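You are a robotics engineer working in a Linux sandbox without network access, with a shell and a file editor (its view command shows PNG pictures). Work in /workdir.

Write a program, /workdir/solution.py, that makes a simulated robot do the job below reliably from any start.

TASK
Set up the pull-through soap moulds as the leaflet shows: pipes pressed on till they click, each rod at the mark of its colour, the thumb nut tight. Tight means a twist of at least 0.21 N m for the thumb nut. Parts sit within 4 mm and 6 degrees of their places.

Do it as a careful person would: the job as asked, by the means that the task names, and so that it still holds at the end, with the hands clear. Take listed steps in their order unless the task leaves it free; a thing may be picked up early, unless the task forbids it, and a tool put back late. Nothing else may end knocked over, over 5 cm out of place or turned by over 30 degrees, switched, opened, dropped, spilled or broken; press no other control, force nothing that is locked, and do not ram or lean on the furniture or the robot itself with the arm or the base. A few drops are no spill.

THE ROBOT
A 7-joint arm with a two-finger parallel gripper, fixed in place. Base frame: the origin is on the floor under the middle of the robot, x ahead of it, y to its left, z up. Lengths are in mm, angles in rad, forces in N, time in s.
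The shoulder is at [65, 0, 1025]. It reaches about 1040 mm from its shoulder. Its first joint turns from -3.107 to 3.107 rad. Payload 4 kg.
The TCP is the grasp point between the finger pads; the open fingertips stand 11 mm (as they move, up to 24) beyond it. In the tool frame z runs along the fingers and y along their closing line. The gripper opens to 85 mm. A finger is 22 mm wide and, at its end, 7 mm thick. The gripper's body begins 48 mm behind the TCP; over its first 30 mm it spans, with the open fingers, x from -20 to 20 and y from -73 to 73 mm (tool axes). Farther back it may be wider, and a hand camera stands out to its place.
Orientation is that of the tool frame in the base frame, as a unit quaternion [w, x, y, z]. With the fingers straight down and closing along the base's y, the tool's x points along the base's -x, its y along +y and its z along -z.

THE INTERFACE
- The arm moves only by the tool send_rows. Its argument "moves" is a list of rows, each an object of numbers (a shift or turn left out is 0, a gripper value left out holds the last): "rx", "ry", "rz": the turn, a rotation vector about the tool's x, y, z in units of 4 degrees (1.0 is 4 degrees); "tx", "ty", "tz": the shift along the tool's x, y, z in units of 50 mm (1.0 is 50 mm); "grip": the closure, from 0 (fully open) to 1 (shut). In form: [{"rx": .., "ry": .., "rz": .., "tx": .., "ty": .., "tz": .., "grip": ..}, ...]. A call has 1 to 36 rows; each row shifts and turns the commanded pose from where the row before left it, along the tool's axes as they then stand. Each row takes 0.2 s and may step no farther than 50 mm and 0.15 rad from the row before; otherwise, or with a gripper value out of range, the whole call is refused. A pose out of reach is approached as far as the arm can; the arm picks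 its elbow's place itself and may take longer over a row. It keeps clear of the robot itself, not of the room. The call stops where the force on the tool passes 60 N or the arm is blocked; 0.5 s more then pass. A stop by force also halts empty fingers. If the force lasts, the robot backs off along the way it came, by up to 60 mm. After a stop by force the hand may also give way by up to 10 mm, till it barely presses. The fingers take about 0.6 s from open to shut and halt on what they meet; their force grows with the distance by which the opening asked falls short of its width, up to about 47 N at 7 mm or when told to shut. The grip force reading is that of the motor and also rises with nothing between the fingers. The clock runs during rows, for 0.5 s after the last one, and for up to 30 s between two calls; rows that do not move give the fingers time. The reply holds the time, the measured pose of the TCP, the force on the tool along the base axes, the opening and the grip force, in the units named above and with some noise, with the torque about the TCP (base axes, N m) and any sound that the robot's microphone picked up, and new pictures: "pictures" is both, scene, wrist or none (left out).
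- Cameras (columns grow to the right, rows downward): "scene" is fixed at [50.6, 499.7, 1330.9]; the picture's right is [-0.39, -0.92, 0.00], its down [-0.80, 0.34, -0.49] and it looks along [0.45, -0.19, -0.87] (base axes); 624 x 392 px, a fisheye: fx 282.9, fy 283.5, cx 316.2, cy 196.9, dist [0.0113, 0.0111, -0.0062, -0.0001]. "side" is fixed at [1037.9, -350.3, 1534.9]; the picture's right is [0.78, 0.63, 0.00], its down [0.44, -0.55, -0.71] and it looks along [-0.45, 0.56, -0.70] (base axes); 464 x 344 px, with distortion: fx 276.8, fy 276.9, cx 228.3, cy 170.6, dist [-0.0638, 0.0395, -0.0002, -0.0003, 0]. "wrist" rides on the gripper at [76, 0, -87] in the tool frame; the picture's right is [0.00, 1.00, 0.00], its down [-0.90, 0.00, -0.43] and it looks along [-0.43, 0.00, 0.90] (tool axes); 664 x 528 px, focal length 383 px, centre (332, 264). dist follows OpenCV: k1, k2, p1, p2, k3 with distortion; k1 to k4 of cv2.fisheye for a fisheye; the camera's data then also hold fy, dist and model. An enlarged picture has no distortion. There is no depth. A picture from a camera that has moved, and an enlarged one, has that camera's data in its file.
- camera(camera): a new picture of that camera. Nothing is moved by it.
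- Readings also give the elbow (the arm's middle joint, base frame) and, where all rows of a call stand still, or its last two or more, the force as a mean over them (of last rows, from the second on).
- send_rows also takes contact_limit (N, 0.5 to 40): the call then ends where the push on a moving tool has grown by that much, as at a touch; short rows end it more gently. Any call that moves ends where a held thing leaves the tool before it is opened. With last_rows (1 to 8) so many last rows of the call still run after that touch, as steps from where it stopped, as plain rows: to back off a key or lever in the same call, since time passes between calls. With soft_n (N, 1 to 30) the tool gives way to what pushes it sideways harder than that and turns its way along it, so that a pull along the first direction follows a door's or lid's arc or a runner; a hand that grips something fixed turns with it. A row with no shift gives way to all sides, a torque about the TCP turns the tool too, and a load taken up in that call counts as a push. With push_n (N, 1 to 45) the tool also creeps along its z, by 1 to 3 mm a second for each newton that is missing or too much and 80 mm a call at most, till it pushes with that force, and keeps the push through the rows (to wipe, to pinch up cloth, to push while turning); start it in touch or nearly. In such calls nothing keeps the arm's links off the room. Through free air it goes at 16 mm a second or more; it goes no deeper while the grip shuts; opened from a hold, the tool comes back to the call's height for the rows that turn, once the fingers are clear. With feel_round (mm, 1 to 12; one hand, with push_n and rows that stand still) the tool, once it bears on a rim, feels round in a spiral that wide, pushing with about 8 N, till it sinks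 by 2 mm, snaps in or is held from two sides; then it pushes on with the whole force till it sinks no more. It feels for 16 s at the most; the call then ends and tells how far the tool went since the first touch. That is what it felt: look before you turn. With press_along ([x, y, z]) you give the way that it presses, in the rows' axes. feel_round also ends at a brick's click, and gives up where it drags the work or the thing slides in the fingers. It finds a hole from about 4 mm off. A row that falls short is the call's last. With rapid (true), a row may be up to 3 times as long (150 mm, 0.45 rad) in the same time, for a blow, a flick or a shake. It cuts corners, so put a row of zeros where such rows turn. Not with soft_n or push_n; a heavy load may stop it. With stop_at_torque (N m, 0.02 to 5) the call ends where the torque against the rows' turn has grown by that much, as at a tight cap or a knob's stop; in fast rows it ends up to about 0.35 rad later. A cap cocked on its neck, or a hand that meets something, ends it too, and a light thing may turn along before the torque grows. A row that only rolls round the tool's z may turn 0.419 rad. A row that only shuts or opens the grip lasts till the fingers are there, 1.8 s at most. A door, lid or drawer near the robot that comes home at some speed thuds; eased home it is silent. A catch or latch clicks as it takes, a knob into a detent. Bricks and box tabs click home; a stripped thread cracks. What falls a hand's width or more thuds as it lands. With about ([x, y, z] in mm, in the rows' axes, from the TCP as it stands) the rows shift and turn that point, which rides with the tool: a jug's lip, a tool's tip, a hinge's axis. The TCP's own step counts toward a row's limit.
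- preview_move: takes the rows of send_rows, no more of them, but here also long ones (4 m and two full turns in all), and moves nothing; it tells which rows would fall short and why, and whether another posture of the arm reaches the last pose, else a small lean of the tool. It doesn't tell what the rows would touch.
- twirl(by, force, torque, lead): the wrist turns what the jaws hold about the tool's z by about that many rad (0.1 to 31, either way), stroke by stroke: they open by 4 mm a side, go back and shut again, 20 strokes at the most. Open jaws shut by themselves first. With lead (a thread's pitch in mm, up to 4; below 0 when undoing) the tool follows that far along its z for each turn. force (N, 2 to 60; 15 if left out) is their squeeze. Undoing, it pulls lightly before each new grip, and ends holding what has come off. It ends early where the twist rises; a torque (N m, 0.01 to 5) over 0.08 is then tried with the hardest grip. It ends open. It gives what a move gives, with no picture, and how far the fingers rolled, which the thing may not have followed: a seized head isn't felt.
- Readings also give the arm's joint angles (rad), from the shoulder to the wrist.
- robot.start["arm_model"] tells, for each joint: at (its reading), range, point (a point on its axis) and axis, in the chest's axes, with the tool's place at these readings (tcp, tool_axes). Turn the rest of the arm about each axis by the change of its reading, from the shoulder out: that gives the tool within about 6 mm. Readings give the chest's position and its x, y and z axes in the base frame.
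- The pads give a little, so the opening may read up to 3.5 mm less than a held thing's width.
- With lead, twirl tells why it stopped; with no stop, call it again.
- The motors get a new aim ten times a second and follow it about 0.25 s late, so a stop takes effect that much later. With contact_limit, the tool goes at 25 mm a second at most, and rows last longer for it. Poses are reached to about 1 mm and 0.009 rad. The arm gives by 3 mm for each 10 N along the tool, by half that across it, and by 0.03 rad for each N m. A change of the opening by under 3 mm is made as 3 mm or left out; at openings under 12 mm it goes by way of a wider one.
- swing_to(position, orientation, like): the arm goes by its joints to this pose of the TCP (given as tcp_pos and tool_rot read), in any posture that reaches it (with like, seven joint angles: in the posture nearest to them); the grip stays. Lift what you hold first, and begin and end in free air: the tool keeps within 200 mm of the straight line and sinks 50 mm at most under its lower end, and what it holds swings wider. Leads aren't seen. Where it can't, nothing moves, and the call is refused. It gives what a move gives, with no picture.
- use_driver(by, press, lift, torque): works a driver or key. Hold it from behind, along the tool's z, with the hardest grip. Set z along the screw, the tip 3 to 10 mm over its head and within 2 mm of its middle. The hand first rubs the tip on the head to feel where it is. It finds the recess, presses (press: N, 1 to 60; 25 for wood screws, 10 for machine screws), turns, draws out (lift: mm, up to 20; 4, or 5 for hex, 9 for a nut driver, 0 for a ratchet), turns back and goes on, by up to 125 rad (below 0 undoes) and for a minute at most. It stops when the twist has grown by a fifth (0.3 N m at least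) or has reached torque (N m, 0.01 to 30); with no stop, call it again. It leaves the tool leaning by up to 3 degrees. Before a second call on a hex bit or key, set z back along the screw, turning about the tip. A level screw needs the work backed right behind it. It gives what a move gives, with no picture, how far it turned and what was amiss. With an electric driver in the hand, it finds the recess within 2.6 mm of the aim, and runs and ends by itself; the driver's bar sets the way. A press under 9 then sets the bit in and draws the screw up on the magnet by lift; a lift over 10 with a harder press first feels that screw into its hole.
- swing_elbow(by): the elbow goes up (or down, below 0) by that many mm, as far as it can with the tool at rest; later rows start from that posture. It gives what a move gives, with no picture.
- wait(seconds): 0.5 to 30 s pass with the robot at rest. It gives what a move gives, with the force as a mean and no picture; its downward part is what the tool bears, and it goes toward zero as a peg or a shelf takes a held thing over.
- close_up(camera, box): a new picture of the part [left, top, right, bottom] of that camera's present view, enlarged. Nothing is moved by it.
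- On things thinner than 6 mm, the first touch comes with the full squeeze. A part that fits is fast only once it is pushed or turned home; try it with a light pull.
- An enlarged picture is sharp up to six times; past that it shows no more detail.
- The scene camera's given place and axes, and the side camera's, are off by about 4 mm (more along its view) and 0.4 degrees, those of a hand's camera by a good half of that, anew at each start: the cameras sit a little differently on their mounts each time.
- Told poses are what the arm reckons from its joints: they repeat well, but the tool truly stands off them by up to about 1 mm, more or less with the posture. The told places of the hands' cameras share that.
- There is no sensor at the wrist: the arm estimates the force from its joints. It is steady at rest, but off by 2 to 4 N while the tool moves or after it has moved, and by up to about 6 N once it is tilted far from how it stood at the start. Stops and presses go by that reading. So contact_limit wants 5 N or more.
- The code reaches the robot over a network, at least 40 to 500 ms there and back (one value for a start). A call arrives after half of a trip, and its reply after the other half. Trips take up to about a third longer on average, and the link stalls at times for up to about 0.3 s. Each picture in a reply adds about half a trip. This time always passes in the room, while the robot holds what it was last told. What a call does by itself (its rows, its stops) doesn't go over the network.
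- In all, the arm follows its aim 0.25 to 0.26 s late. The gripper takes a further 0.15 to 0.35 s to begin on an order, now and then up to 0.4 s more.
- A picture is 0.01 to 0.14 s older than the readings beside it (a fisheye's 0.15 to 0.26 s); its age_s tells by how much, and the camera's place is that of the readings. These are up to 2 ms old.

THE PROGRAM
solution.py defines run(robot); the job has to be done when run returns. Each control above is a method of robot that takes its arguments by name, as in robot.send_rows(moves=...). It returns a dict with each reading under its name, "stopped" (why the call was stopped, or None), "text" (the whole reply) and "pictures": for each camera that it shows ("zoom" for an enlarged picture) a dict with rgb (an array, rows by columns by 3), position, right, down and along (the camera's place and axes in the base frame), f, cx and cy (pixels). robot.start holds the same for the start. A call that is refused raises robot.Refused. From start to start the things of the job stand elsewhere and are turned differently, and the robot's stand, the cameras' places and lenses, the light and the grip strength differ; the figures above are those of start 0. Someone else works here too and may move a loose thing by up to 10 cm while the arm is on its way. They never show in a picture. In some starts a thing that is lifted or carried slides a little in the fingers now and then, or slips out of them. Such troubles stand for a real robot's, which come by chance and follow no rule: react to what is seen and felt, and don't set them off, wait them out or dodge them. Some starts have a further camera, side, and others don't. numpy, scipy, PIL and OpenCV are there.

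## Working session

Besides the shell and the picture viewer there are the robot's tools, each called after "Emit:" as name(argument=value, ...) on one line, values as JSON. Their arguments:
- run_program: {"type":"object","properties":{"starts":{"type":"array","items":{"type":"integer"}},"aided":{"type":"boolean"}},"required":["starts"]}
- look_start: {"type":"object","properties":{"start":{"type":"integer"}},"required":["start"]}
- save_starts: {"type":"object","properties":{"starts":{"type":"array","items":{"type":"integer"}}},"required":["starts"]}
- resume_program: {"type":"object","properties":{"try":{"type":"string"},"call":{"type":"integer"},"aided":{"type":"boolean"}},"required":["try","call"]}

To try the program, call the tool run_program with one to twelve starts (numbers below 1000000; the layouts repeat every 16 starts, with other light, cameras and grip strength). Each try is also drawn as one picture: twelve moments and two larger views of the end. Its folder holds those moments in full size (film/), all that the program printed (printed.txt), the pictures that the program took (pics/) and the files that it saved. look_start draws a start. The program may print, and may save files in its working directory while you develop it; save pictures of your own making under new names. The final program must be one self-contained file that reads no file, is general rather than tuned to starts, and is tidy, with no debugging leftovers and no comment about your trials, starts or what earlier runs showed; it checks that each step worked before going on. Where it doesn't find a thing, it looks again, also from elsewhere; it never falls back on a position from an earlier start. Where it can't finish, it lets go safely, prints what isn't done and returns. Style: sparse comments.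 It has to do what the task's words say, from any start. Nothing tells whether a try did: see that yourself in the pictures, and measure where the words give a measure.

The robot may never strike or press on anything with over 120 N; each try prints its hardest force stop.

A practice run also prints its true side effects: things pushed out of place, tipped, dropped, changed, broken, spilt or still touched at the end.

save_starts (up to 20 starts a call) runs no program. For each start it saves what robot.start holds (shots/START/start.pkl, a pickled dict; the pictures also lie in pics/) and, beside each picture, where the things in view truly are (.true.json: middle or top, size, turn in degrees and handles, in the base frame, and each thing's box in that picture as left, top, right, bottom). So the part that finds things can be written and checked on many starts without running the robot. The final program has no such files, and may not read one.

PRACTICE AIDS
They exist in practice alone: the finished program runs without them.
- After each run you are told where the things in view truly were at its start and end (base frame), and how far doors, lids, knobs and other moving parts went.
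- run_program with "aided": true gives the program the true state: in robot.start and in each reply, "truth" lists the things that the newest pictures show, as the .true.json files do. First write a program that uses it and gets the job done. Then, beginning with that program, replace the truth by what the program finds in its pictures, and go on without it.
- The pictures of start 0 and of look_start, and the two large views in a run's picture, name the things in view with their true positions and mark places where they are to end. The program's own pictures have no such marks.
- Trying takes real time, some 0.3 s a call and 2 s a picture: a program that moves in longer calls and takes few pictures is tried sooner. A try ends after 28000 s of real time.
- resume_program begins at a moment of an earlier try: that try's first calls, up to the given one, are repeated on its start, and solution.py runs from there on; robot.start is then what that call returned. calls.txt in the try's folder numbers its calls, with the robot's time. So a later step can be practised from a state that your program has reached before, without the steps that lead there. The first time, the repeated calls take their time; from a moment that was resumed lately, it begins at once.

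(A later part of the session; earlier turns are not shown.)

View /workdir/runs/020_start20/film.png

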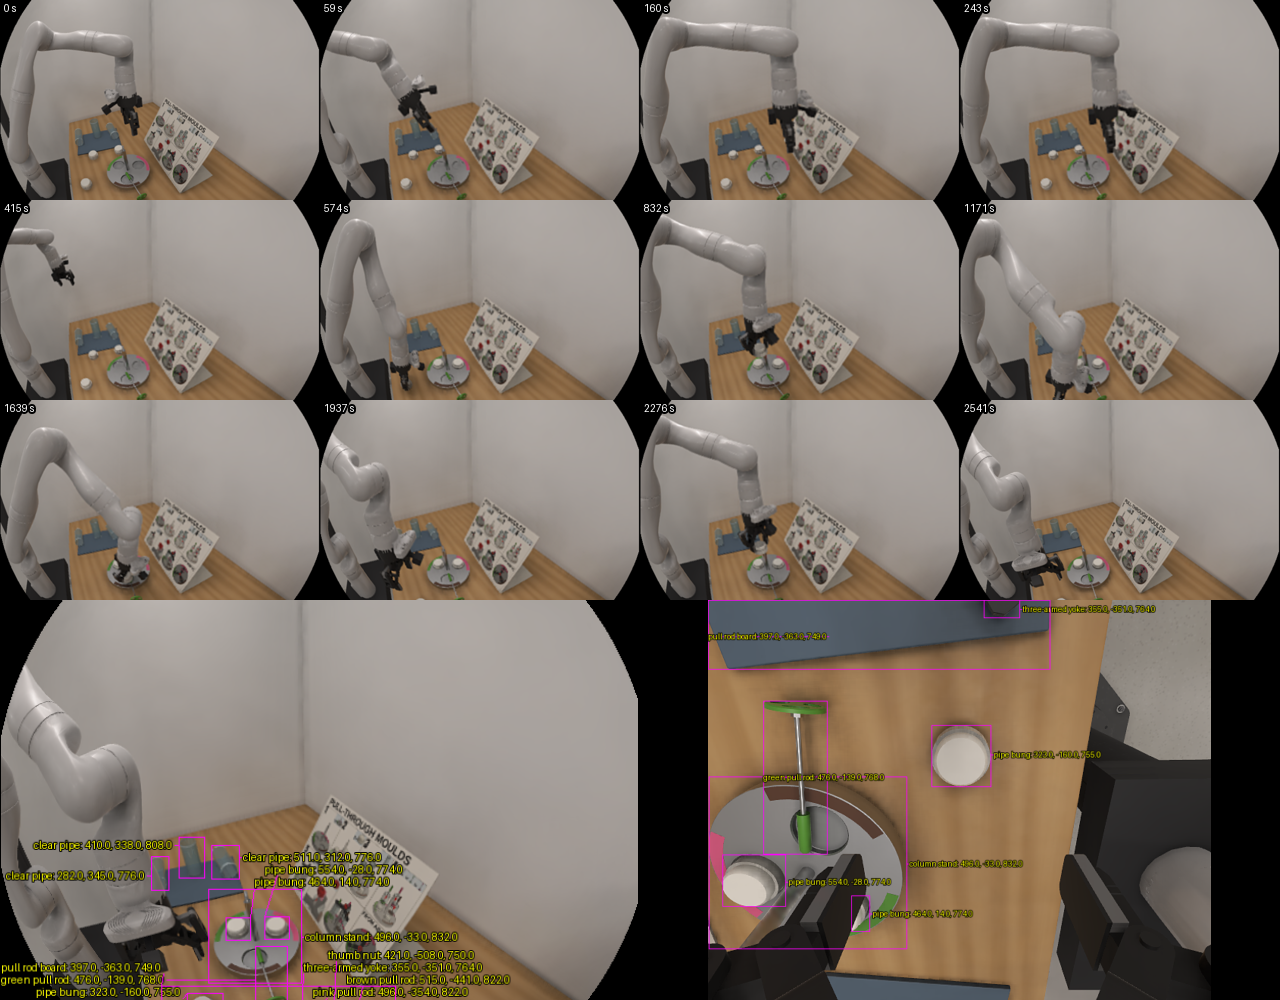

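```bash
cd /workdir; grep "search rod green" runs/020_start20/log.txt | cut -c1-200; echo; grep -v "^ *[0-9.]* *\(   reply\)" runs/020_start17/log.txt | awk '$1<260' | cut -c1-220
```

```text
 106.3 search rod green v0-15 [<green rod [ 486.4 -129.3  775.9] t94.0 s0.38 err[ 1.4 -1.3  6.9] T86>]
 147.2 search rod green v0-18 [<green rod [ 484.7 -129.4  775.3] t94.8 s0.40 err[-0.3 -1.4  6.3] T86>]
 225.8 search rod green v0-29 [<green rod [ 484.7 -129.2  775.6] t93.5 s0.41 err[-0.3 -1.2  6.6] T86>]
 254.5 search rod green v0-32 [<green rod [ 484.6 -129.2  775.3] t93.1 s0.41 err[-0.4 -1.2  6.3] T86>]
 317.4 search rod green v0-43 [<green rod [ 484.7 -129.2  775.2] t92.9 s0.42 err[-0.3 -1.2  6.2] T86>]
 362.8 search rod green v0-46 [<green rod [ 484.7 -129.3  775. ] t92.8 s0.41 err[-0.3 -1.3  6. ] T86>]
 427.8 search rod green v50-56 [<green rod [ 484.9 -129.5  773.5] t95.5 s0.45 err[-0.1 -1.5  4.5] T86>]
 450.7 search rod green v50-59 [<green rod [ 484.2 -129.7  775. ] t93.1 s0.41 err[-0.8 -1.7  6. ] T86>]

  26.7 search leaflet  v0-6 [<leaflet [662.7  35.9 875.1] t0.0 s0.65>]
  26.7 place [<leaflet [662.7  35.9 875.1] t0.0 s0.00>] -> None v6
  26.7 search stand  v0-6 [<stand [491.2  77.6 773.1] t0.0 s0.62 err[ 1.2 -1.4  2.6] T0>]
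  26.7 place [<stand [491.2  77.6 773.1] t0.0 s0.00 err[ 1.2 -1.4  2.6] T0>] -> None v6
  66.5 calibrated [-2.8  0.4  2.3] [-0.0, 0.22, 0.34] level 741.10 ('green', 'brown', 'pink')
  66.5 search yoke  v0-6 [<yoke [ 336.2 -221.9  764.4] t0.1 s0.82 err[-18.8  -3.9   0.4] T0>]
  66.5 place [<yoke [ 336.2 -221.9  764.4] t0.1 s0.00 err[-18.8  -3.9   0.4] T0>] -> None v12
  66.5 search bung  v0-6 [<bung [322.4 195.4 754.9] t1.0 s0.77 err[ 0.4  0.4 -0.1] T0> <bung [398.4 288.5 763.4] t0.8 s0.75 err[0.4 0.5 0.4] T0> <bung [443.3 557.9 756.3] t1.4 s0.77 err[1.3 0.9 1.3] T0>]
  66.5 place [<bung [322.4 195.4 754.9] t1.0 s0.00 err[ 0.4  0.4 -0.1] T0>] -> None v12
  66.5 place [<bung [398.4 288.5 763.4] t0.8 s0.00 err[0.4 0.5 0.4] T0>] -> None v12
  66.5 place [<bung [443.3 557.9 756.3] t1.4 s0.00 err[1.3 0.9 1.3] T0>] -> None v12
  66.5 search rod brown v0-6 [<brown rod [ 520.  -296.3  823.9] t0.1 s0.83 err[ 0.  -0.3  1.9] T0>]
  66.5 place [<brown rod [ 520.  -296.3  823.9] t0.1 s0.00 err[ 0.  -0.3  1.9] T0>] -> None v12
  66.5 search rod pink v0-6 [<pink rod [ 480.8 -228.4  823.8] t0.2 s0.82 err[-0.2 -0.4  1.8] T0>]
  66.5 place [<pink rod [ 480.8 -228.4  823.8] t0.2 s0.00 err[-0.2 -0.4  1.8] T0>] -> None v12
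  66.5 search rod green v0-6 [<green rod [443.9  -0.  771.1] t85.0 s0.64 err[ 0.9 -0.   1.1] T85>]
  66.5 place [<green rod [443.9  -0.  771.1] t85.0 s0.00 err[ 0.9 -0.   1.1] T85>] -> None v12
  66.5 search nut  v0-6 [<nut [ 333.8 -361.4  753.2] t31.5 s0.84 err[0.8 0.6 0.2] T32>]
  66.5 place [<nut [ 333.8 -361.4  753.2] t31.5 s0.00 err[0.8 0.6 0.2] T32>] -> None v12
  66.5 search pipe  v0-6 [<pipe [598.  483.9 769.1] t89.9 s0.79 err[1.  0.9 1.1] T90> <pipe [313.9 494.3 772.9] t85.6 s0.72 err[0.9 0.3 0.9] T94> <pipe [396.8 425.8 808.8] t0.5 s0.60 err[0.8 0.8 0.8] T0>]
  66.5 place [<pipe [598.  483.9 769.1] t89.9 s0.00 err[1.  0.9 1.1] T90>] -> None v12
  66.5 place [<pipe [313.9 494.3 772.9] t85.6 s0.00 err[0.9 0.3 0.9] T94>] -> None v12
  66.5 place [<pipe [396.8 425.8 808.8] t0.5 s0.00 err[0.8 0.8 0.8] T0>] -> None v12
  66.5 == ('bung', 0) call 28 real 289 cpu 69
  66.5 PICK <green rod [443.9  -0.  771.1] t85.0 s0.00 err[ 0.9 -0.   1.1] T85> pitch 52.00 w 5.00 lean 34.26 ytilt 0.17
 104.8 recognise [] -> <green rod [443.6  -0.  769.4] t85.5 s0.83 err[ 0.6 -0.  -0.6] T85> v14
 104.8 place [<green rod [443.6  -0.  769.4] t85.5 s0.00 err[ 0.6 -0.  -0.6] T85>] -> None v14
 114.8 in_fingers v15 <green rod [443.2   0.5 801. ] t85.2 s0.67 err[0.2 0.5 1. ] T85> d [-0.6 -0.2 -1.4] rot [-0.   0.4 -0. ] w 4.80
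 114.8 == ('bung', 0) call 39 real 320 cpu 71
 131.6 in_fingers v17 <green rod [ 329.1 -475.   852.1] t3.5 s0.56 err[0.1 7.  8.1] T4> d [ -2.   -0.1 -13.7] rot [ 0.  -3.7  0.1] w 4.80
 135.3 in_fingers v18 <green rod [ 327.5 -490.2  826.2] t0.6 s0.63 err[0.5 5.8 3.2] T7> d [-2.8  0.   4.4] rot [0.2 0.4 0.3] w 4.80
 139.7 lower [[ 328.  -488.   741.1] -4 1.00] -> 4.42 v18
 141.4 !! set_down [] v18
 141.4 PRINT the place for the green rod is not free
 141.4 == ('bung', 0) call 49 real 350 cpu 73
 147.9 in_fingers v20 <green rod [ 439.9 -431.9  844.7] t0.5 s0.66 err[-1.1  5.1  2.7] T7> d [-0.6 -0.1  0.1] rot [-0.1 -0.5 -0.1] w 4.80
 150.3 in_fingers v21 <green rod [ 439.9 -430.8  828.3] t0.2 s0.60 err[-1.1  6.2  0.3] T7> d [-2.1 -0.   1. ] rot [-0.1  0.  -0.2] w 4.80
 155.2 lower [[ 440.  -432.   741.1] -4 1.00] -> 1.40 v21
 158.6 recognise [] -> <green rod [ 442.2 -447.8  815.1] t0.0 s0.89 err[-0.8 -0.8  0.1] T0> v22
 158.6 place [<green rod [ 442.2 -447.8  815.1] t0.0 s0.60 err[-0.8 -0.8  0.1] T0>] -> None v22
 158.6 set_down [] -> None v22
 158.6 == ('bung', 0) call 61 real 370 cpu 75
 158.6 PICK <bung [322.4 195.4 754.9] t1.0 s0.00 err[ 0.4  0.4 -0.1] T0> pitch 0.00 w 56.00 lean 1.03 ytilt 0.00
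 173.3 recognise [] -> <bung [323.  195.3 756.3] t0.0 s0.79 err[1.  0.3 1.3] T0> v24
 173.3 place [<bung [323.  195.3 756.3] t0.0 s0.00 err[1.  0.3 1.3] T0>] -> None v24
 183.0 in_fingers v25 <bung [322.2 195.2 786.5] t0.5 s0.77 err[0.2 0.2 1.5] T0> d [-0.4 -0.3 -0.1] rot [ 0.  -0.5  0. ] w 55.10
 183.0 == ('bung', 0) call 73 real 386 cpu 76
 192.0 recognise [] -> <stand [490.7  78.1 771.1] t0.0 s0.51 err[ 0.6 -0.9  0.6] T0> v27
 192.0 place [<stand [490.7  78.1 771.1] t0.0 s0.00 err[ 0.6 -0.9  0.6] T0>] -> None v27
 192.0 in_fingers v28 <bung [468.8 132.7 804.9] t0.1 s0.72 err[0.8 0.7 1.9] T1> d [ 0.2 -0.1 -0.1] rot [ 0.1 -0.1  0. ] w 55.10
 195.0 in_fingers v29 <bung [469.  131.9 790.3] t0.1 s0.72 err[ 0.  -0.1  1.3] T1> d [ 0.1  0.1 -0.3] rot [-0.2  0.1 -0. ] w 55.10
 200.5 lower [[469.2 132.  759.1] -3 1.00] -> 2.10 v29
 204.0 recognise [] -> <bung [469.5 132.7 775.9] t0.0 s0.79 err[0.5 0.7 1.9] T1> v30
 204.0 check_seat [<bung [469.2 132.  774.1] t0.0 s0.72 err[0.2 0.  0.1] T1> [bung 0]] -> None v30
 204.0 == ('bung', 1) call 86 real 409 cpu 79
 204.0 PICK <bung [398.4 288.5 763.4] t0.8 s0.00 err[0.4 0.5 0.4] T0> pitch 0.00 w 56.00 lean 0.82 ytilt -0.00
 213.1 recognise [] -> <bung [399.  288.5 765.1] t0.0 s0.79 err[1.  0.5 2.1] T0> v32
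 213.1 place [<bung [399.  288.5 765.1] t0.0 s0.00 err[1.  0.5 2.1] T0>] -> None v32
 223.1 in_fingers v33 <bung [398.2 288.4 794. ] t0.3 s0.77 err[0.2 0.4 1. ] T0> d [-0.5 -0.1  1.4] rot [-0.2 -0.5  0. ] w 55.90
 223.1 == ('bung', 1) call 98 real 423 cpu 80
 234.7 recognise [] -> <stand [491.1  79.3 771.1] t0.0 s0.62 err[1.  0.3 0.6] T0> v35
 234.7 place [<stand [491.1  79.3 771.1] t0.0 s0.00 err[1.  0.3 0.6] T0>] -> None v35
 234.7 in_fingers v36 <bung [454.2  33.1 805.2] t0.1 s0.71 err[ 0.2 -0.9  1.2] T1> d [-0.6 -0.  -0.4] rot [-0.1  0.  -0. ] w 55.90
 237.9 in_fingers v37 <bung [455.   34.  788.9] t0.1 s0.69 err[-0.  -1.   0.9] T1> d [0.1 0.2 0.3] rot [-0. -0. -0.] w 55.90
 243.0 lower [[455.3  33.7 759.1] -3 1.00] -> 1.55 v37
 246.4 recognise [] -> <bung [455.4  32.5 776.4] t0.0 s0.76 err[ 0.4 -0.5  2.4] T1> v38
 246.4 check_seat [<bung [455.2  33.7 774.1] t0.0 s0.69 err[0.2 0.7 0.1] T1> [bung 1]] -> None v38
 246.4 == ('bung', 2) call 111 real 446 cpu 82
 246.4 PICK <bung [443.3 557.9 756.3] t1.4 s0.00 err[1.3 0.9 1.3] T0> pitch 0.00 w 56.00 lean 1.40 ytilt -0.01
 255.6 PRINT the pipe is not where it was
 255.6 == ('bung', 2) call 115 real 452 cpu 83
```

```bash
cd /workdir; grep -n "brown rod" runs/020_start23/log.txt | cut -c1-220; awk '$1>640' runs/020_start23/log.txt | grep -v "search\|brown rod" | cut -c1-200 | tail -50
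```

```text
12:  61.7 search rod brown v0-6 [<brown rod [ 587.8 -538.7  755.7] t96.8 s0.69 err[0.8 0.3 0.7] T97>]
13:  61.7 place [<brown rod [ 587.8 -538.7  755.7] t96.8 s0.00 err[0.8 0.3 0.7] T97>] -> None v12
164: 455.6 PICK <brown rod [ 587.8 -538.7  755.7] t96.8 s0.00 err[0.8 0.3 0.7] T97> pitch 75.00 w 5.00 lean 45.27 ytilt -0.64
165: 463.4 recognise [] -> <brown rod [ 587.7 -538.   752.3] t97.9 s0.74 err[ 0.7  1.  -2.7] T97> v84
166: 463.4 place [<brown rod [ 587.7 -538.   752.3] t97.9 s0.00 err[ 0.7  1.  -2.7] T97>] -> None v84
167: 463.4 PRINT the brown rod lies otherwise than it seemed
169: 463.4 PICK <brown rod [ 587.7 -538.   752.3] t97.9 s0.00 err[ 0.7  1.  -2.7] T97> pitch 97.00 w 5.00 lean 19.85 ytilt -0.34
170: 470.8 recognise [] -> <brown rod [ 587.1 -538.3  753.7] t97.9 s0.79 err[ 0.1  0.7 -1.3] T97> v86
171: 470.8 place [<brown rod [ 587.1 -538.3  753.7] t97.9 s0.00 err[ 0.1  0.7 -1.3] T97>] -> None v86
172: 479.9 in_fingers v87 <brown rod [ 587.7 -538.6  783.5] t95.1 s0.76 err[-0.3  0.4 -1.5] T97> d [0.3 0.1 0.5] rot [-0.   3.2  0.2] w 4.90
174: 492.9 in_fingers v89 <brown rod [ 385.  -128.9  786. ] t96.4 s0.74 err[ 0.   0.1 -2. ] T100> d [-0.4  0.2  0.5] rot [-0.   0.5  0.4] w 4.90
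175: 494.9 in_fingers v90 <brown rod [ 384.5 -127.8  771.3] t97.1 s0.81 err[-0.5  0.2 -1.7] T101> d [ 0.1  0.3 -0.1] rot [ 0.  -0.1 -0.6] w 4.90
178: 503.3 recognise [] -> <brown rod [ 382.  -130.7  755. ] t96.1 s0.58 err[-0.   3.3 -0. ] T97> v91
179: 503.3 place [<brown rod [ 382.  -130.7  755. ] t96.1 s0.81 err[-0.   3.3 -0. ] T97>] -> None v91
182: 503.3 PICK <brown rod [ 382.  -130.7  755. ] t96.1 s0.81 err[-0.   3.3 -0. ] T97> pitch 75.00 w 5.00 lean 28.94 ytilt 0.34
183: 514.9 recognise [] -> <brown rod [ 381.9 -131.7  754.6] t96.3 s0.63 err[-0.1  2.3 -0.4] T97> v93
184: 514.9 place [<brown rod [ 381.9 -131.7  754.6] t96.3 s0.81 err[-0.1  2.3 -0.4] T97>] -> None v93
185: 524.0 in_fingers v94 <brown rod [ 382.1 -131.1  785.2] t96.8 s0.73 err[-0.9  0.9  0.2] T97> d [ 0.4 -0.1 -0.2] rot [-0.   0.9  0. ] w 4.90
187: 534.6 in_fingers v96 <brown rod [ 383.1 -128.9  785.4] t97.0 s0.70 err[ 0.1 -0.9  0.4] T97> d [0.1 0.3 0.2] rot [ 0.  -0.1 -0.1] w 4.90
188: 536.6 in_fingers v97 <brown rod [ 384.  -127.5  770.6] t96.9 s0.74 err[ 0.  -0.5  0.6] T97> d [-0.3 -0.2  0.7] rot [-0.   0.   0.1] w 4.90
191: 544.3 recognise [] -> <brown rod [ 383.4 -130.7  757.9] t98.8 s0.52 err[0.4 0.3 2.9] T97> v98
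192: 544.3 place [<brown rod [ 383.4 -130.7  757.9] t98.8 s0.74 err[0.4 0.3 2.9] T97>] -> None v98
195: 544.3 PICK <brown rod [ 383.4 -130.7  757.9] t98.8 s0.74 err[0.4 0.3 2.9] T97> pitch 75.00 w 5.00 lean 38.07 ytilt -0.49
196: 556.3 recognise [] -> <brown rod [ 382.2 -130.3  757.5] t99.7 s0.56 err[-0.8  0.7  2.5] T97> v100
197: 556.3 place [<brown rod [ 382.2 -130.3  757.5] t99.7 s0.74 err[-0.8  0.7  2.5] T97>] -> None v100
198: 565.4 in_fingers v101 <brown rod [ 383.8 -128.9  784.1] t97.9 s0.77 err[ 0.8  1.1 -0.9] T98> d [-0.9  0.   4.1] rot [-0.  -1.9  0.2] w 4.90
200: 571.0 in_fingers v103 <brown rod [ 384.5 -127.   783.3] t96.8 s0.74 err[ 1.5  2.  -3.7] T97> d [-0.2  0.4  2.6] rot [ 0.  -0.2  0. ] w 4.90
201: 572.9 in_fingers v104 <brown rod [ 383.6 -128.   770.8] t96.9 s0.75 err[ 1.6  2.  -4.2] T97> d [-0.4  0.1  0.7] rot [ 0.  -0.1 -0.1] w 4.90
203: 580.2 recognise [] -> <brown rod [ 382.3 -128.3  754.1] t97.8 s0.65 err[ 0.3  0.7 -0.9] T97> v105
204: 580.2 place [<brown rod [ 382.3 -128.3  754.1] t97.8 s0.75 err[ 0.3  0.7 -0.9] T97>] -> None v105
207: 580.2 PICK <brown rod [ 382.3 -128.3  754.1] t97.8 s0.75 err[ 0.3  0.7 -0.9] T97> pitch 75.00 w 5.00 lean 30.21 ytilt -0.34
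208: 587.6 recognise [] -> <brown rod [ 381.3 -128.6  756.2] t97.7 s0.77 err[-0.7  0.4  1.2] T97> v107
209: 587.6 place [<brown rod [ 381.3 -128.6  756.2] t97.7 s0.75 err[-0.7  0.4  1.2] T97>] -> None v107
210: 596.6 in_fingers v108 <brown rod [ 381.9 -128.3  783.3] t97.1 s0.67 err[-0.1  0.7 -0.7] T97> d [-0.7  0.2  2.5] rot [-0.  -0.5  0.1] w 4.90
212: 611.2 in_fingers v110 <brown rod [ 384.2 -128.7  786.6] t97.1 s0.74 err[0.2 0.3 0.6] T97> d [ 0.   0.1 -0. ] rot [ 0.1  0.2 -0.4] w 4.90
213: 613.5 in_fingers v111 <brown rod [ 384.1 -127.9  771.7] t96.9 s0.73 err[0.1 0.1 0.7] T97> d [-0.1  0.1 -0.4] rot [ 0.  -0.1 -0.1] w 4.90
216: 621.3 recognise [] -> <brown rod [ 384.8 -126.   757.7] t98.2 s0.59 err[0.8 0.  2.7] T97> v112
217: 621.3 place [<brown rod [ 384.8 -126.   757.7] t98.2 s0.73 err[0.8 0.  2.7] T97>] -> None v112
220: 621.3 PICK <brown rod [ 384.8 -126.   757.7] t98.2 s0.73 err[0.8 0.  2.7] T97> pitch 75.00 w 5.00 lean 37.69 ytilt -0.49
221: 635.4 recognise [] -> <brown rod [ 383.7 -125.8  756.1] t98.1 s0.63 err[-0.3  0.2  1.1] T97> v114
222: 635.4 place [<brown rod [ 383.7 -125.8  756.1] t98.1 s0.73 err[-0.3  0.2  1.1] T97>] -> None v114
223: 644.4 in_fingers v115 <brown rod [ 385.4 -123.2  779.9] t97.7 s0.69 err[ 1.4  2.8 -5.1] T98> d [-2.1  0.4  7.6] rot [ 0.  -0.6 -0.1] w 4.90
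225: 650.2 in_fingers v117 <brown rod [ 384.2 -127.7  785.5] t96.5 s0.70 err[ 2.2  3.3 -5.5] T97> d [ 0.1 -0.2  1. ] rot [-0.  -0.1  0.2] w 4.90
226: 652.3 in_fingers v118 <brown rod [ 383.7 -127.7  772.2] t97.2 s0.72 err[ 1.7  3.3 -5.8] T97> d [ 0.   0.1 -0.1] rot [ 0.   0.  -0.2] w 4.90
230: 660.9 PRINT the brown rod is not where it was
233: 684.4 search rod brown [v120 v121 v122] [<brown rod [ 388.1 -111.3  754.8] t96.8 s0.63 err[ 0.1 -0.3 -0.2] T97>]
234: 684.4 place [<brown rod [ 388.1 -111.3  754.8] t96.8 s0.72 err[ 0.1 -0.3 -0.2] T97>] -> None v122
235: 684.4 seek [<brown rod [ 388.1 -111.3  754.8] t96.8 s0.72 err[ 0.1 -0.3 -0.2] T97>] -> None v122
237: 684.4 PICK <brown rod [ 388.1 -111.3  754.8] t96.8 s0.72 err[ 0.1 -0.3 -0.2] T97> pitch 75.00 w 5.00 lean 29.49 ytilt -0.34
238: 698.7 recognise [] -> <brown rod [ 387.5 -111.6  755.9] t97.8 s0.76 err[-0.5 -0.6  0.9] T97> v124
239: 698.7 place [<brown rod [ 387.5 -111.6  755.9] t97.8 s0.72 err[-0.5 -0.6  0.9] T97>] -> None v124
240: 707.2 in_fingers v125 <brown rod [ 388.9 -109.8  780.6] t97.1 s0.78 err[-0.1  2.2 -4.4] T97> d [-1.   0.1  5.5] rot [-0.1 -0.9  0.2] w 4.90
242: 715.6 in_fingers v127 <brown rod [ 384.  -126.7  784. ] t96.7 s0.73 err[ 2.   3.3 -5. ] T97> d [-0.9  0.1  1.6] rot [ 0.  -0.2 -0.1] w 4.90
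243: 717.6 in_fingers v128 <brown rod [ 384.5 -128.7  771. ] t97.3 s0.75 err[ 1.5  2.3 -5. ] T97> d [ 0.   0.3 -0.2] rot [ 0.   0.  -0.1] w 4.90
245: 725.1 recognise [] -> <brown rod [ 384.7 -126.   755.1] t101.7 s0.60 err[-0.3 -1.   0.1] T97> v129
246: 725.1 place [<brown rod [ 384.7 -126.   755.1] t101.7 s0.75 err[-0.3 -1.   0.1] T97>] -> None v129
249: 725.1 PICK <brown rod [ 384.7 -126.   755.1] t101.7 s0.75 err[-0.3 -1.   0.1] T97> pitch 75.00 w 5.00 lean 39.93 ytilt -0.49
250: 735.2 PRINT the brown rod is not where it was
252: 758.4 recognise [] -> <brown rod [ 384.3 -126.5  753.6] t101.4 s0.50 err[-0.7 -1.5 -1.4] T97> v133
253: 758.4 search rod brown [v131 v132 v133] [<brown rod [ 384.5 -124.3  754.4] t97.4 s0.66 err[-0.5  0.7 -0.6] T97>]
254: 758.4 place [<brown rod [ 384.5 -124.3  754.4] t97.4 s0.75 err[-0.5  0.7 -0.6] T97>] -> None v133
255: 758.4 seek [<brown rod [ 384.5 -124.3  754.4] t97.4 s0.75 err[-0.5  0.7 -0.6] T97>] -> None v133
257: 758.4 PICK <brown rod [ 384.5 -124.3  754.4] t97.4 s0.75 err[-0.5  0.7 -0.6] T97> pitch 75.00 w 5.00 lean 29.90 ytilt -0.34
258: 770.4 recognise [] -> <brown rod [ 383.7 -124.8  755.9] t97.9 s0.70 err[-1.3  0.2  0.9] T97> v135
259: 770.4 place [<brown rod [ 383.7 -124.8  755.9] t97.9 s0.75 err[-1.3  0.2  0.9] T97>] -> None v135
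260: 779.4 in_fingers v136 <brown rod [ 384.3 -123.7  782.6] t97.2 s0.78 err[-0.7  1.3 -2.4] T97> d [-1.1 -0.2  3.4] rot [-0.1 -0.7  0.2] w 4.90
262: 787.8 in_fingers v138 <brown rod [ 383.2 -128.5  786.2] t96.6 s0.68 err[-0.8  0.5 -1.8] T97> d [ 0.3  0.8 -1. ] rot [ 0.1 -0.5 -0.5] w 4.90
263: 790.0 in_fingers v139 <brown rod [ 383.5 -128.1  770.7] t96.7 s0.75 err[-0.5  0.9 -1.3] T97> d [-0.1  0.1  0.1] rot [-0.  0.  0.] w 4.90
265: 797.2 recognise [] -> <brown rod [ 383.8 -127.8  755.5] t97.2 s0.65 err[-1.2  0.2  0.5] T97> v140
266: 797.2 place [<brown rod [ 383.8 -127.8  755.5] t97.2 s0.75 err[-1.2  0.2  0.5] T97>] -> None v140
269: 797.2 PICK <brown rod [ 383.8 -127.8  755.5] t97.2 s0.75 err[-1.2  0.2  0.5] T97> pitch 62.00 w 5.00 lean 52.26 ytilt 0.64
270: 812.1 recognise [] -> <brown rod [ 386.5 -125.9  753.5] t97.8 s0.82 err[ 1.5  2.1 -1.5] T97> v142
271: 812.1 place [<brown rod [ 386.5 -125.9  753.5] t97.8 s0.75 err[ 1.5  2.1 -1.5] T97>] -> None v142
272: 812.1 PRINT the brown rod lies otherwise than it seemed
274: 812.1 PICK <brown rod [ 386.5 -125.9  753.5] t97.8 s0.75 err[ 1.5  2.1 -1.5] T97> pitch 75.00 w 5.00 lean 30.23 ytilt -0.34
275: 825.6 recognise [] -> <brown rod [ 379.7 -126.8  757.6] t99.0 s0.60 err[-5.3  1.2  2.6] T97> v144
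276: 825.6 place [<brown rod [ 379.7 -126.8  757.6] t99.0 s0.75 err[-5.3  1.2  2.6] T97>] -> None v144
277: 833.9 in_fingers v145 <brown rod [ 383.6 -127.8  787.1] t95.2 s0.78 err[-1.4 -0.8  2.1] T97> d [3.5 0.3 1.5] rot [-0.2 -4.3  0.6] w 4.90
279: 840.0 in_fingers v147 <brown rod [ 385.4 -127.2  782. ] t96.9 s0.73 err[-0.6  0.8 -2. ] T99> d [-1.3  0.6  4.4] rot [ 0.  -0.1 -0.1] w 4.90
280: 841.7 in_fingers v148 <brown rod [ 384.6 -127.9  771.2] t96.8 s0.73 err[-1.4  1.1 -1.8] T99> d [-0.1  0.  -0.1] rot [-0.  -0.   0.1] w 4.90
282: 849.9 recognise [] -> <brown rod [ 386.5 -124.1  754. ] t99.2 s0.63 err[-0.5 -1.1 -1. ] T97> v149
283: 849.9 place [<brown rod [ 386.5 -124.1  754. ] t99.2 s0.73 err[-0.5 -1.1 -1. ] T97>] -> None v149
286: 849.9 PICK <brown rod [ 386.5 -124.1  754. ] t99.2 s0.73 err[-0.5 -1.1 -1. ] T97> pitch 75.00 w 5.00 lean 38.35 ytilt -0.49
287: 856.4 recognise [] -> <brown rod [ 386.2 -123.1  755.7] t97.4 s0.69 err[-0.8 -0.1  0.7] T97> v151
288: 856.4 place [<brown rod [ 386.2 -123.1  755.7] t97.4 s0.73 err[-0.8 -0.1  0.7] T97>] -> None v151
289: 865.2 in_fingers v152 <brown rod [ 386.4 -122.6  783.4] t97.2 s0.75 err[-0.6  1.4 -1.6] T97> d [-0.6  0.6  1. ] rot [ 0.  -0.5 -0.2] w 4.90
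293: 868.0 PRINT the brown rod has slipped out of the fingers
301: 946.2 seek [<brown rod LOST [ 386.4 -122.5  973.7] t97.0 s0.75>] -> None v175
302: 946.2 PRINT Stopped: the brown rod is nowhere in sight. Not done: rod, rod, yoke, nut
 644.4 == ('rod', 1) call 373 real 847 cpu 114
 657.1 lower [[ 452.8 -155.2  765.1] -4 1.00] -> -3.65 v118
 660.9 recognise [] -> None v119
 660.9 !! set_down [] v119
 660.9 == ('rod', 1) call 385 real 866 cpu 116
 684.4 recognise [] -> None v122
 684.4 == ('rod', 1) call 392 real 894 cpu 130
 707.2 == ('rod', 1) call 403 real 910 cpu 132
 722.0 lower [[ 452.8 -155.2  765.1] -4 1.00] -> -3.61 v128
 725.1 set_down [] -> None v129
 725.1 == ('rod', 1) call 415 real 929 cpu 133
 735.2 == ('rod', 1) call 420 real 935 cpu 134
 758.4 == ('rod', 1) call 426 real 961 cpu 147
 779.4 == ('rod', 1) call 437 real 975 cpu 148
 794.1 lower [[ 452.8 -155.2  765.1] -4 1.00] -> -2.72 v139
 797.2 set_down [] -> None v140
 797.2 == ('rod', 1) call 449 real 994 cpu 150
 812.1 == ('rod', 1) call 455 real 1004 cpu 151
 833.9 == ('rod', 1) call 467 real 1019 cpu 153
 846.8 lower [[ 452.8 -155.2  765.1] -4 1.00] -> -3.95 v148
 849.9 set_down [] -> None v149
 849.9 == ('rod', 1) call 479 real 1036 cpu 154
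 865.2 == ('rod', 1) call 491 real 1049 cpu 155
 868.0    reply stopped in row 8: the held thing left the tool {'heard': 'thud'} tcp [ 412.9 -142.8  996.4] F [-0.7  0.   1.6] w 0.00 
 868.0 !! set_down [] v152
 869.5    reply  {'heard': 'thud'} tcp [ 412.6 -142.7 1056.8] F [-1.7  1.7  3.7] w 0.00 
 870.9 == ('rod', 1) call 494 real 1055 cpu 156
 890.2 recognise [] -> None v155
```

```bash
cd /workdir; grep -v "^ *[0-9.]* *\(recognise\|place\|==\|push\)" runs/020_start19/log.txt | grep -v "touch" | awk '$1>66' | cut -c1-190 | head -150
```

```text
  78.4 calibrated [ 1.2 -1.5 -3.8] [0.01, -0.13, -0.18] level 741.57 ('pink', 'green', 'brown')
  78.4 search yoke  v0-6 [<yoke [546.7 133.  765.4] t0.4 s0.74 err[-14.3 -13.    1.4] T0>]
  78.4 search bung  v0-6 [<bung [291.7 649.6 762.3] t10.5 s0.78 err[-0.3 -0.4  2.3] T12> <bung [201.5 393.9 757.8] t0.6 s0.70 err[ 0.5 -0.1  2.8] T0> <bung [197.3 834.9 756.4] t1.2 s0.75 err
  78.4 search rod brown v0-6 [<brown rod [711.3 158.8 824.5] t0.1 s0.74 err[ 0.3 -0.2  2.5] T0>]
  78.4 search rod pink v0-6 [<pink rod [687.2 250.4 824.4] t0.1 s0.79 err[ 0.2 -0.6  2.4] T0>]
  78.4 search rod green v0-6 [<green rod [613.3 300.2 824. ] t0.1 s0.81 err[ 0.3 -0.8  2. ] T0>]
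  78.4 search nut  v0-6 [<nut [636.2  91.5 758.7] t0.7 s0.86 err[ 0.2 -0.5  0.7] T0>]
  78.4 search pipe  v0-6 [<pipe [ 50.7 485.7 777.6] t91.1 s0.72 err[ 0.7 -0.3  1.6] T90> <pipe [166.2 694.7 810.7] t0.0 s0.69 err[ 0.2 -1.3  2.7] T0> <pipe [ 97.1 634.4 810.7] t0.5 s0.60 err
  78.4 PICK <bung [291.7 649.6 762.3] t10.5 s0.00 err[-0.3 -0.4  2.3] T12> pitch 12.00 w 56.00 lean 5.97 ytilt -0.09
 130.7 in_fingers v15 <bung [292.3 649.9 791.5] t12.0 s0.72 err[ 0.3 -0.1  1.5] T12> d [-0.6  0.1  1.6] rot [-0.  -0.6 -0. ] w 55.50
 142.4 in_fingers v17 <bung [376.4 248.2 787. ] t0.2 s0.75 err[0.4 0.2 2. ] T0> d [ 0.7  0.5 -1. ] rot [-0.1  0.  -0. ] w 55.50
 145.4 in_fingers v18 <bung [375.3 248.1 770.6] t0.3 s0.75 err[0.3 0.1 2.6] T0> d [-0.8 -0.5  0.2] rot [ 0.1 -0.   0. ] w 55.50
 150.7 lower [[376.  248.  741.6] -4 1.00] -> 0.89 v18
 154.9 set_down [] -> None v19
 154.9 PICK <bung [376.8 248.5 757.1] t0.0 s0.75 err[0.8 0.5 2.1] T0> pitch 0.00 w 56.00 lean 0.00 ytilt 0.00
 176.7 in_fingers v22 <bung [377.3 248.4 786.8] t0.6 s0.71 err[0.3 0.4 1.8] T0> d [0.  0.4 0.7] rot [-0.1 -0.6  0. ] w 56.00
 184.9    reply the held thing left the tool {'heard': 'thud'} tcp [460.5 476.6 977. ] F [-1.1  0.7  0.2] w 19.20 
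 184.9 PRINT the bung has slipped out of the fingers
 204.0 search bung  [v23 v24 v25] [<bung [550.  479.9 753.5] t178.8 s0.78 err[ 1.  -0.1 -1.5] T180>]
 204.0 seek [<bung [550.  479.9 753.5] t178.8 s0.71 err[ 1.  -0.1 -1.5] T180>] -> None v25
 204.0 PICK <bung [201.5 393.9 757.8] t0.6 s0.00 err[ 0.5 -0.1  2.8] T0> pitch 0.00 w 56.00 lean 0.64 ytilt 0.00
 216.7 PRINT the pipe is not where it was
 250.4 search pipe  [v27 v28 v29] [<pipe [ 85.1 528.4 775.5] t90.2 s0.65 err[ 0.1 -0.6 -0.5] T90>]
 250.4 seek [<pipe [ 85.1 528.4 775.5] t90.2 s0.00 err[ 0.1 -0.6 -0.5] T90>] -> None v29
 250.4 PICK <bung [201.5 393.9 757.8] t0.6 s0.00 err[ 0.5 -0.1  2.8] T0> pitch 0.00 w 56.00 lean 0.64 ytilt 0.00
 275.0 in_fingers v32 <bung [202.4 394.3 787.1] t0.6 s0.74 err[0.4 0.3 2.1] T0> d [-0.9  0.2  1.6] rot [ 0.2 -0.7  0. ] w 55.50
 281.9    reply the held thing left the tool {'heard': 'thud'} tcp [440.6 477.1 981.1] F [-1.4 -0.6 -0.9] w 19.20 
 281.9 PRINT the bung has slipped out of the fingers
 303.0 search bung  [v33 v34 v35] [<bung [461.2 476.1 781.3] t4.2 s0.56 err[0.2 0.1 8.3] T180>]
 326.6 seek [<bung [461.4 475.9 781.6] t2.3 s0.74 err[ 0.4 -0.1  8.6] T180>] -> None v38
 326.6 PICK <bung [461.4 475.9 781.6] t2.3 s0.74 err[ 0.4 -0.1  8.6] T180> pitch 0.00 w 56.00 lean 2.25 ytilt -0.03
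 348.2 in_fingers v41 <bung [462.7 478.3 811.6] t21.9 s0.49 err[0.7 2.3 8.6] T180> d [1.6 0.2 2.3] rot [ -0.3 -21.5  -0. ] w 55.50
 360.5 in_fingers v43 <bung [384.5 248.  787.7] t0.2 s0.53 err[-0.5  0.   8.7] T158> d [ 1.   0.  -0.6] rot [ 0. -0.  0.] w 55.50
 364.9 in_fingers v44 <bung [383.5 248.4 771.3] t0.1 s0.51 err[-0.5 -0.6  8.3] T158> d [-0.3  0.1  0.3] rot [0.1 0.  0.1] w 55.50
 370.8 lower [[384.  248.  741.6] -4 1.00] -> 8.10 v44
 372.9 !! set_down [] v44
 372.9 PRINT the place for the bung is not free
 381.2 in_fingers v46 <bung [286.7 303.7 788.6] t27.4 s0.56 err[ 1.7 -0.3 11.6] T179> d [-0.1 -0.1 -2.7] rot [ -0.4 -26.3  -0.1] w 55.50
 381.2 !! set_down [] v46
 381.2 PRINT the bung sits askew in the hand
 385.7 REFUSED swing_to it found no way there; nothing moved
 387.8    reply stopped in row 2: the held thing left the tool {'heard': 'thud'} tcp [279.1 302.2 890.7] F [-1.3  2.   1.1] w 6.40 
 387.8 !! set_down [] v46
 387.8 PRINT the bung has slipped out of the fingers
 407.0 search bung  [v47 v48 v49] [<bung [295.8 244.3 754.6] t0.5 s0.73 err[ 0.8 -0.7 -0.4] T0>]
 407.0 seek [<bung [295.8 244.3 754.6] t0.5 s0.56 err[ 0.8 -0.7 -0.4] T0>] -> None v49
 407.0 PICK <bung [295.8 244.3 754.6] t0.5 s0.56 err[ 0.8 -0.7 -0.4] T0> pitch 0.00 w 56.00 lean 0.46 ytilt 0.01
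 432.5 in_fingers v52 <bung [296.7 244.7 787.2] t0.7 s0.73 err[ 0.7 -0.3  2.2] T0> d [-0.6  0.6  0.4] rot [-0.2 -0.7  0. ] w 55.50
 443.2 in_fingers v55 <bung [460.3 476.9 805.8] t0.2 s0.69 err[ 0.3 -0.1  1.8] T1> d [-0.1 -0.3  0.1] rot [ 0.1 -0.1  0. ] w 55.50
 447.1 in_fingers v56 <bung [460.5 476.1 790.4] t0.3 s0.71 err[0.5 0.1 2.4] T1> d [ 0.1 -0.1 -0. ] rot [-0.1  0.  -0. ] w 55.50
 453.5 lower [[460.2 476.2 759.6] -3 1.00] -> 1.32 v56
 457.4 check_seat [<bung [460.2 476.2 774.6] t0.0 s0.71 err[ 0.2 -0.8  0.6] T1> [bung 0]] -> None v57
 457.4 PICK <bung [197.3 834.9 756.4] t1.2 s0.00 err[-0.7 -0.1  1.4] T0> pitch 24.00 w 56.00 lean 25.24 ytilt -0.00
 480.4 in_fingers v60 <bung [197.4 834.1 787.2] t0.3 s0.72 err[ 0.4 -0.9  2.2] T0> d [ 0.6 -0.1  0.8] rot [ 0.2 -0.2  0.1] w 55.50
 492.2 in_fingers v62 <bung [272.  319.6 786.9] t0.2 s0.75 err[ 0.  -0.4  1.9] T0> d [ 0.1  0.5 -0.2] rot [ 0.  -0.1  0. ] w 55.50
 495.2 in_fingers v63 <bung [271.2 320.3 771.7] t0.1 s0.74 err[ 0.2 -0.7  1.7] T1> d [-0.3 -0.6  0.3] rot [ 0. -0.  0.] w 55.50
 500.5 lower [[272.  320.  741.6] -4 1.00] -> 0.55 v63
 504.3 set_down [] -> None v64
 504.3 PICK <bung [272.3 320.4 757. ] t0.0 s0.74 err[ 0.3 -0.6  2. ] T0> pitch 0.00 w 56.00 lean 0.00 ytilt -0.00
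 528.6 in_fingers v67 <bung [273.4 320.9 786.7] t0.5 s0.70 err[ 0.4 -0.1  1.7] T0> d [0.6 0.5 1.1] rot [-0.2 -0.4  0. ] w 55.20
 538.0 in_fingers v70 <bung [360.5 488.9 806.2] t0.3 s0.68 err[ 0.5 -0.1  2.2] T1> d [-1.  -0.  -0.4] rot [ 0.1 -0.2  0. ] w 55.20
 542.0 in_fingers v71 <bung [362.6 490.4 790.2] t0.1 s0.67 err[-0.4  0.4  1.2] T1> d [ 0.5 -0.5  0.2] rot [0.1 0.1 0. ] w 55.20
 547.7 lower [[362.3 490.1 759.5] -3 1.00] -> 3.05 v71
 560.6 check_seat [<bung [362.3 490.1 774.5] t0.0 s0.67 err[ 0.3 -0.9  1.5] T0> [bung 1]] -> None v72
 560.6 PRINT there is no room to take the bung
 584.5 seek [<bung [549.6 480.  754. ] t179.6 s0.71 err[ 0.6 -0.  -1. ] T180>] -> None v75
 584.5 PRINT there is no room to take the bung
 607.6 seek [<bung [549.3 480.  754. ] t179.7 s0.71 err[ 0.3  0.  -1. ] T180>] -> None v78
 607.6 PRINT there is no room to take the bung
 630.6 seek [<bung [549.4 479.9 753.8] t179.6 s0.71 err[ 0.4 -0.1 -1.2] T180>] -> None v81
 630.6 PICK <bung [549.4 479.9 753.8] t179.6 s0.71 err[ 0.4 -0.1 -1.2] T180> pitch 135.00 w 56.00 lean 45.07 ytilt -0.01
 640.4 PRINT the bung lies otherwise than it seemed
 640.4 PRINT there is no room to take the bung
 665.9 seek [<bung [549.3 480.  754.2] t179.7 s0.71 err[ 0.3 -0.  -0.8] T180>] -> None v86
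 665.9 PRINT there is no room to take the bung
 688.5 seek [<bung [549.3 479.9 753.9] t179.8 s0.71 err[ 0.3 -0.1 -1.1] T180>] -> None v89
 688.5 PICK <bung [549.3 479.9 753.9] t179.8 s0.71 err[ 0.3 -0.1 -1.1] T180> pitch 135.00 w 56.00 lean 45.15 ytilt -0.00
 698.0 PRINT the bung is not where it was
 721.1 seek [<bung [549.3 480.  754. ] t179.7 s0.71 err[ 0.3  0.  -1. ] T180>] -> None v94
 721.1 PICK <bung [549.3 480.  754. ] t179.7 s0.71 err[ 0.3  0.  -1. ] T180> pitch 135.00 w 56.00 lean 45.27 ytilt -0.00
 746.8 in_fingers v97 <bung [550.3 479.  786.8] t177.3 s0.73 err[ 1.3 -2.   1.8] T180> d [ 0.2 -0.1 -0.6] rot [ 0.  -2.8  0. ] w 55.50
 762.3 in_fingers v99 <bung [293.9 303.3 797.4] t90.1 s0.71 err[-1.1 -0.7 -0.6] T93> d [0.  0.3 3.4] rot [-0.1  0.1 -0.1] w 55.50
 765.2 in_fingers v100 <bung [295.5 303.4 784.4] t90.1 s0.71 err[-0.5 -0.6 -0.6] T93> d [-0.5  0.1 -0. ] rot [-0.  -0.  -0.1] w 55.50
 771.0 lower [[310.9 305.9 769.6] -4 1.00] -> -1.90 v100
 775.0 !! set_down [] v101
 775.0 PRINT the bung is not where it was
 790.6 search bung  [v102 v103 v104] [<bung [296.8 318.9 768.2] t88.4 s0.68 err[-0.2 -0.1  0.2] T90>]
 790.6 seek [<bung [296.8 318.9 768.2] t88.4 s0.71 err[-0.2 -0.1  0.2] T90>] -> None v104
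 790.6 PICK <bung [296.8 318.9 768.2] t88.4 s0.71 err[-0.2 -0.1  0.2] T90> pitch 24.00 w 56.00 lean 64.76 ytilt 0.17
 812.9    reply  {'out of reach, approached as far as the arm can': "row 1 (row 1: the arm would meet the robot's body; short by 13.0 mm and 0.017 rad)"} tcp [215.7 315.9 806.1] F [-0.9  1.6
 812.9 PRINT the arm fell short of its aim
 812.9 PICK <bung [295.6 319.4 768.5] t89.4 s0.71 err[-1.4  0.4  0.5] T90> pitch 24.00 w 56.00 lean 65.81 ytilt 0.17
 816.8    reply  {'out of reach, approached as far as the arm can': "row 5 (row 5: the arm would meet the robot's body; short by 18.0 mm and 0.0 rad)"} tcp [215.8 315.7 924.9] F [0.6 1.6 1.2
 823.7 PRINT the bung is not where it was
 826.7    reply  {'out of reach, approached as far as the arm can': "row 5 (row 5: the arm would meet the robot's body; short by 27.0 mm and 0.0 rad)"} tcp [208.4 315.3 918.5] F [-0.1  0.8  
 847.0 seek [<bung [297.  319.  768.3] t89.4 s0.71 err[ 0.  -0.   0.3] T90>] -> None v111
 847.0 PICK <bung [297.  319.  768.3] t89.4 s0.71 err[ 0.  -0.   0.3] T90> pitch 45.00 w 56.00 lean 44.40 ytilt 0.00
 871.4 in_fingers v114 <bung [296.8 318.8 798.6] t90.1 s0.65 err[-1.2 -0.2  1.6] T90> d [-0.2  0.2  0.6] rot [-0.1  0.1  0.1] w 56.00
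 886.0 in_fingers v116 <bung [288.6 312.6 786.6] t1.1 s0.77 err[ 1.6 -0.4  0.6] T0> d [ 0.4 -0.  -0.5] rot [-0.3  1.1  0.2] w 56.00
 889.1 in_fingers v117 <bung [288.6 311.6 771.6] t0.2 s0.77 err[ 1.6 -0.4  0.6] T1> d [-0.   0.1  0. ] rot [-0.  -0.2  0. ] w 56.00
 895.0 lower [[288.  312.  741.6] -4 1.00] -> -1.34 v117
 898.9 set_down [] -> None v118
 898.9 PICK <bung [288.9 312.  755.6] t0.0 s0.77 err[ 2.9 -1.   0.6] T0> pitch 0.00 w 56.00 lean 0.00 ytilt -0.00
 920.6 in_fingers v121 <bung [287.  312.8 786.8] t0.7 s0.73 err[ 1.  -0.2  1.8] T0> d [-0.2  0.5  1.1] rot [-0.  -0.8  0. ] w 56.00
 923.9    reply stopped in row 4: the held thing left the tool {} tcp [286.9 313.7 891. ] F [0.  0.9 1.3] w 0.00 
 923.9 PRINT the bung has slipped out of the fingers
 940.9 search bung  [v122 v123 v124] [<bung [302.  323.  754.6] t0.3 s0.73 err[ 0.  -0.  -0.4] T0>]
 940.9 seek [<bung [302.  323.  754.6] t0.3 s0.73 err[ 0.  -0.  -0.4] T0>] -> None v124
 940.9 PICK <bung [302.  323.  754.6] t0.3 s0.73 err[ 0.  -0.  -0.4] T0> pitch 0.00 w 56.00 lean 0.35 ytilt -0.00
 964.7 in_fingers v127 <bung [302.6 322.8 786.8] t0.6 s0.70 err[ 0.6 -0.2  1.8] T0> d [-1.   0.3  0.7] rot [-0.2 -0.5  0. ] w 55.20
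 979.1 in_fingers v130 <bung [400.4 396.5 805.8] t0.3 s0.69 err[ 0.4 -0.5  1.8] T1> d [0.6 0.4 0. ] rot [-0.1  0.1 -0. ] w 55.20
 983.0 in_fingers v131 <bung [398.8 397.2 790.7] t0.2 s0.64 err[ 0.8 -0.8  1.7] T1> d [-0.1 -0.6 -0.3] rot [ 0.2 -0.1  0. ] w 55.20
 989.3 lower [[398.8 397.7 759.6] -3 1.00] -> 0.53 v131
 993.0 check_seat [<bung [398.8 397.8 774.6] t0.0 s0.64 err[ 0.8 -0.2  1.6] T0> [bung 2]] -> None v132
 993.0 PICK <pipe [166.2 694.7 810.7] t0.0 s0.00 err[ 0.2 -1.3  2.7] T0> pitch 8.00 w 56.00 lean 8.02 ytilt 0.00
1016.5 in_fingers v135 <pipe [166.7 696.  840.1] t0.1 s0.69 err[0.7 1.  2.1] T0> d [-0.1  0.1  1.9] rot [0.2 0.1 0. ] w 55.50
1025.3 in_fingers v138 <pipe [461.7 477.1 875.9] t0.7 s0.75 err[0.7 1.1 2.9] T0> d [ 0.2  0.1 -0.4] rot [-0.1  0.5 -0. ] w 55.50
1029.3 in_fingers v139 <pipe [460.3 475.9 860.1] t0.3 s0.75 err[1.3 0.9 2.1] T0> d [ 0.6  0.3 -0.4] rot [-0.2  0.2 -0. ] w 55.50
1035.2 lower [[460.3 475.9 777.6] 3 1.00] -> 3.69 v139
1036.6 lower [[460.3 475.9 777.6] -4 4.00] -> 3.29 v139
1042.8    reply  {'heard': 'snap'} tcp [462.5 479.4 892. ] F [-6.9 -4.2 27.3] w 55.50 
1047.4 check_seat [<pipe [460.2 475.9 837.6] t0.0 s0.75 err[-1.8 -3.1  0.6] T2> [pipe 0]] -> None v140
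1047.4 PICK <pipe [ 97.1 634.4 810.7] t0.5 s0.00 err[ 0.1 -0.6  2.7] T0> pitch 0.00 w 56.00 lean 0.49 ytilt -0.00
1066.2 in_fingers v143 <pipe [ 97.7 635.8 840.1] t0.2 s0.71 err[0.7 0.8 2.1] T0> d [0.  0.1 0.9] rot [ 0.3 -0.1  0. ] w 56.00
1075.0 in_fingers v146 <pipe [360.5 489.7 875. ] t0.5 s0.77 err[0.5 0.7 2. ] T0> d [-0.4 -0.3 -0.2] rot [0.2 0.  0. ] w 56.00
1079.1 in_fingers v147 <pipe [361.9 490.6 859.9] t0.2 s0.75 err[-0.1  0.6  1.9] T0> d [0.5 0.1 0.1] rot [-0.   0.2  0. ] w 56.00
1085.2 lower [[361.9 490.5 777.5] 3 1.00] -> 2.49 v147
1086.7 lower [[361.9 490.5 777.5] -4 4.00] -> 1.99 v147
1099.1    reply  {'heard': 'snap'} tcp [362.2 494.7 873.4] F [-6.6 -2.9 36.4] w 56.00 
1115.4 check_seat [<pipe [361.8 490.5 837.5] t0.0 s0.75 err[-0.2 -0.5  1.5] T0> [pipe 1]] -> None v148
1115.4 PICK <pipe [ 85.1 528.4 775.5] t90.2 s0.00 err[ 0.1 -0.6 -0.5] T90> pitch 45.00 w 56.00 lean 45.18 ytilt -0.00
1137.5 in_fingers v151 <pipe [ 86.7 527.3 806.6] t89.8 s0.71 err[ 1.7 -1.7  0.6] T90> d [0.  0.1 1.3] rot [-0.3  0.3 -0.3] w 56.00
1140.8    reply stopped in row 6: the held thing left the tool {'heard': 'thud'} tcp [118.4 502.  954. ] F [-1.8  1.  -0.2] w 0.00 
1140.8 !! set_down [] v151
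1140.8 PRINT the pipe has slipped out of the fingers
1170.0 search pipe  [v152 v153 v154] [<pipe [124.2 484.9 775.5] t90.6 s0.68 err[ 0.2 -0.1 -0.5] T90>]
1170.0 seek [<pipe [124.2 484.9 775.5] t90.6 s0.71 err[ 0.2 -0.1 -0.5] T90>] -> None v154
1170.0 PICK <pipe [124.2 484.9 775.5] t90.6 s0.71 err[ 0.2 -0.1 -0.5] T90> pitch 45.00 w 56.00 lean 45.57 ytilt -0.00
1193.7 in_fingers v157 <pipe [125.9 483.8 806.4] t89.8 s0.72 err[ 1.9 -2.2  0.4] T90> d [-0.2  0.1  1.3] rot [-0.2  0.7 -0.2] w 54.80
1211.5 in_fingers v159 <pipe [272.  318.5 830.4] t0.3 s0.77 err[-0.  -1.5  2.4] T0> d [-1.5 -0.1 -0.6] rot [ 0.1 -0.1  0.1] w 54.80
1214.4 in_fingers v160 <pipe [271.8 320.4 816.3] t0.2 s0.79 err[ 0.8 -1.6  2.3] T0> d [0.6 0.2 0.5] rot [-0.1  0.  -0.1] w 54.80
1220.1 lower [[272.  320.  741.6] -4 1.00] -> 0.79 v160
1224.0 set_down [] -> None v161
1224.0 PICK <pipe [271.3 320.1 801.5] t0.0 s0.79 err[ 0.3 -0.9  1.5] T0> pitch 0.00 w 56.00 lean 0.00 ytilt -0.00
1249.5 in_fingers v164 <pipe [271.8 321.6 832. ] t0.2 s0.80 err[0.8 0.6 2. ] T0> d [-0.3  0.2  0.1] rot [ 0.5 -0.1  0. ] w 56.00
1258.7 in_fingers v167 <pipe [399.8 398.  874.7] t0.2 s0.80 err[0.8 1.  1.7] T0> d [ 0.6  0.4 -0.5] rot [-0.   0.2  0. ] w 56.00
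1263.5 in_fingers v168 <pipe [399.4 397.9 859.6] t0.3 s0.77 err[1.4 0.9 1.6] T0> d [ 0.4 -0.4  0.2] rot [0.  0.1 0. ] w 56.00
1269.6 lower [[399.  397.5 777.6] 3 1.00] -> 2.87 v168
1271.1 lower [[399.  397.5 777.6] -4 4.00] -> 1.87 v168
1277.4    reply  {'heard': 'snap'} tcp [400.1 399.7 890.1] F [-4.6 -2.5 27.3] w 56.00 
```

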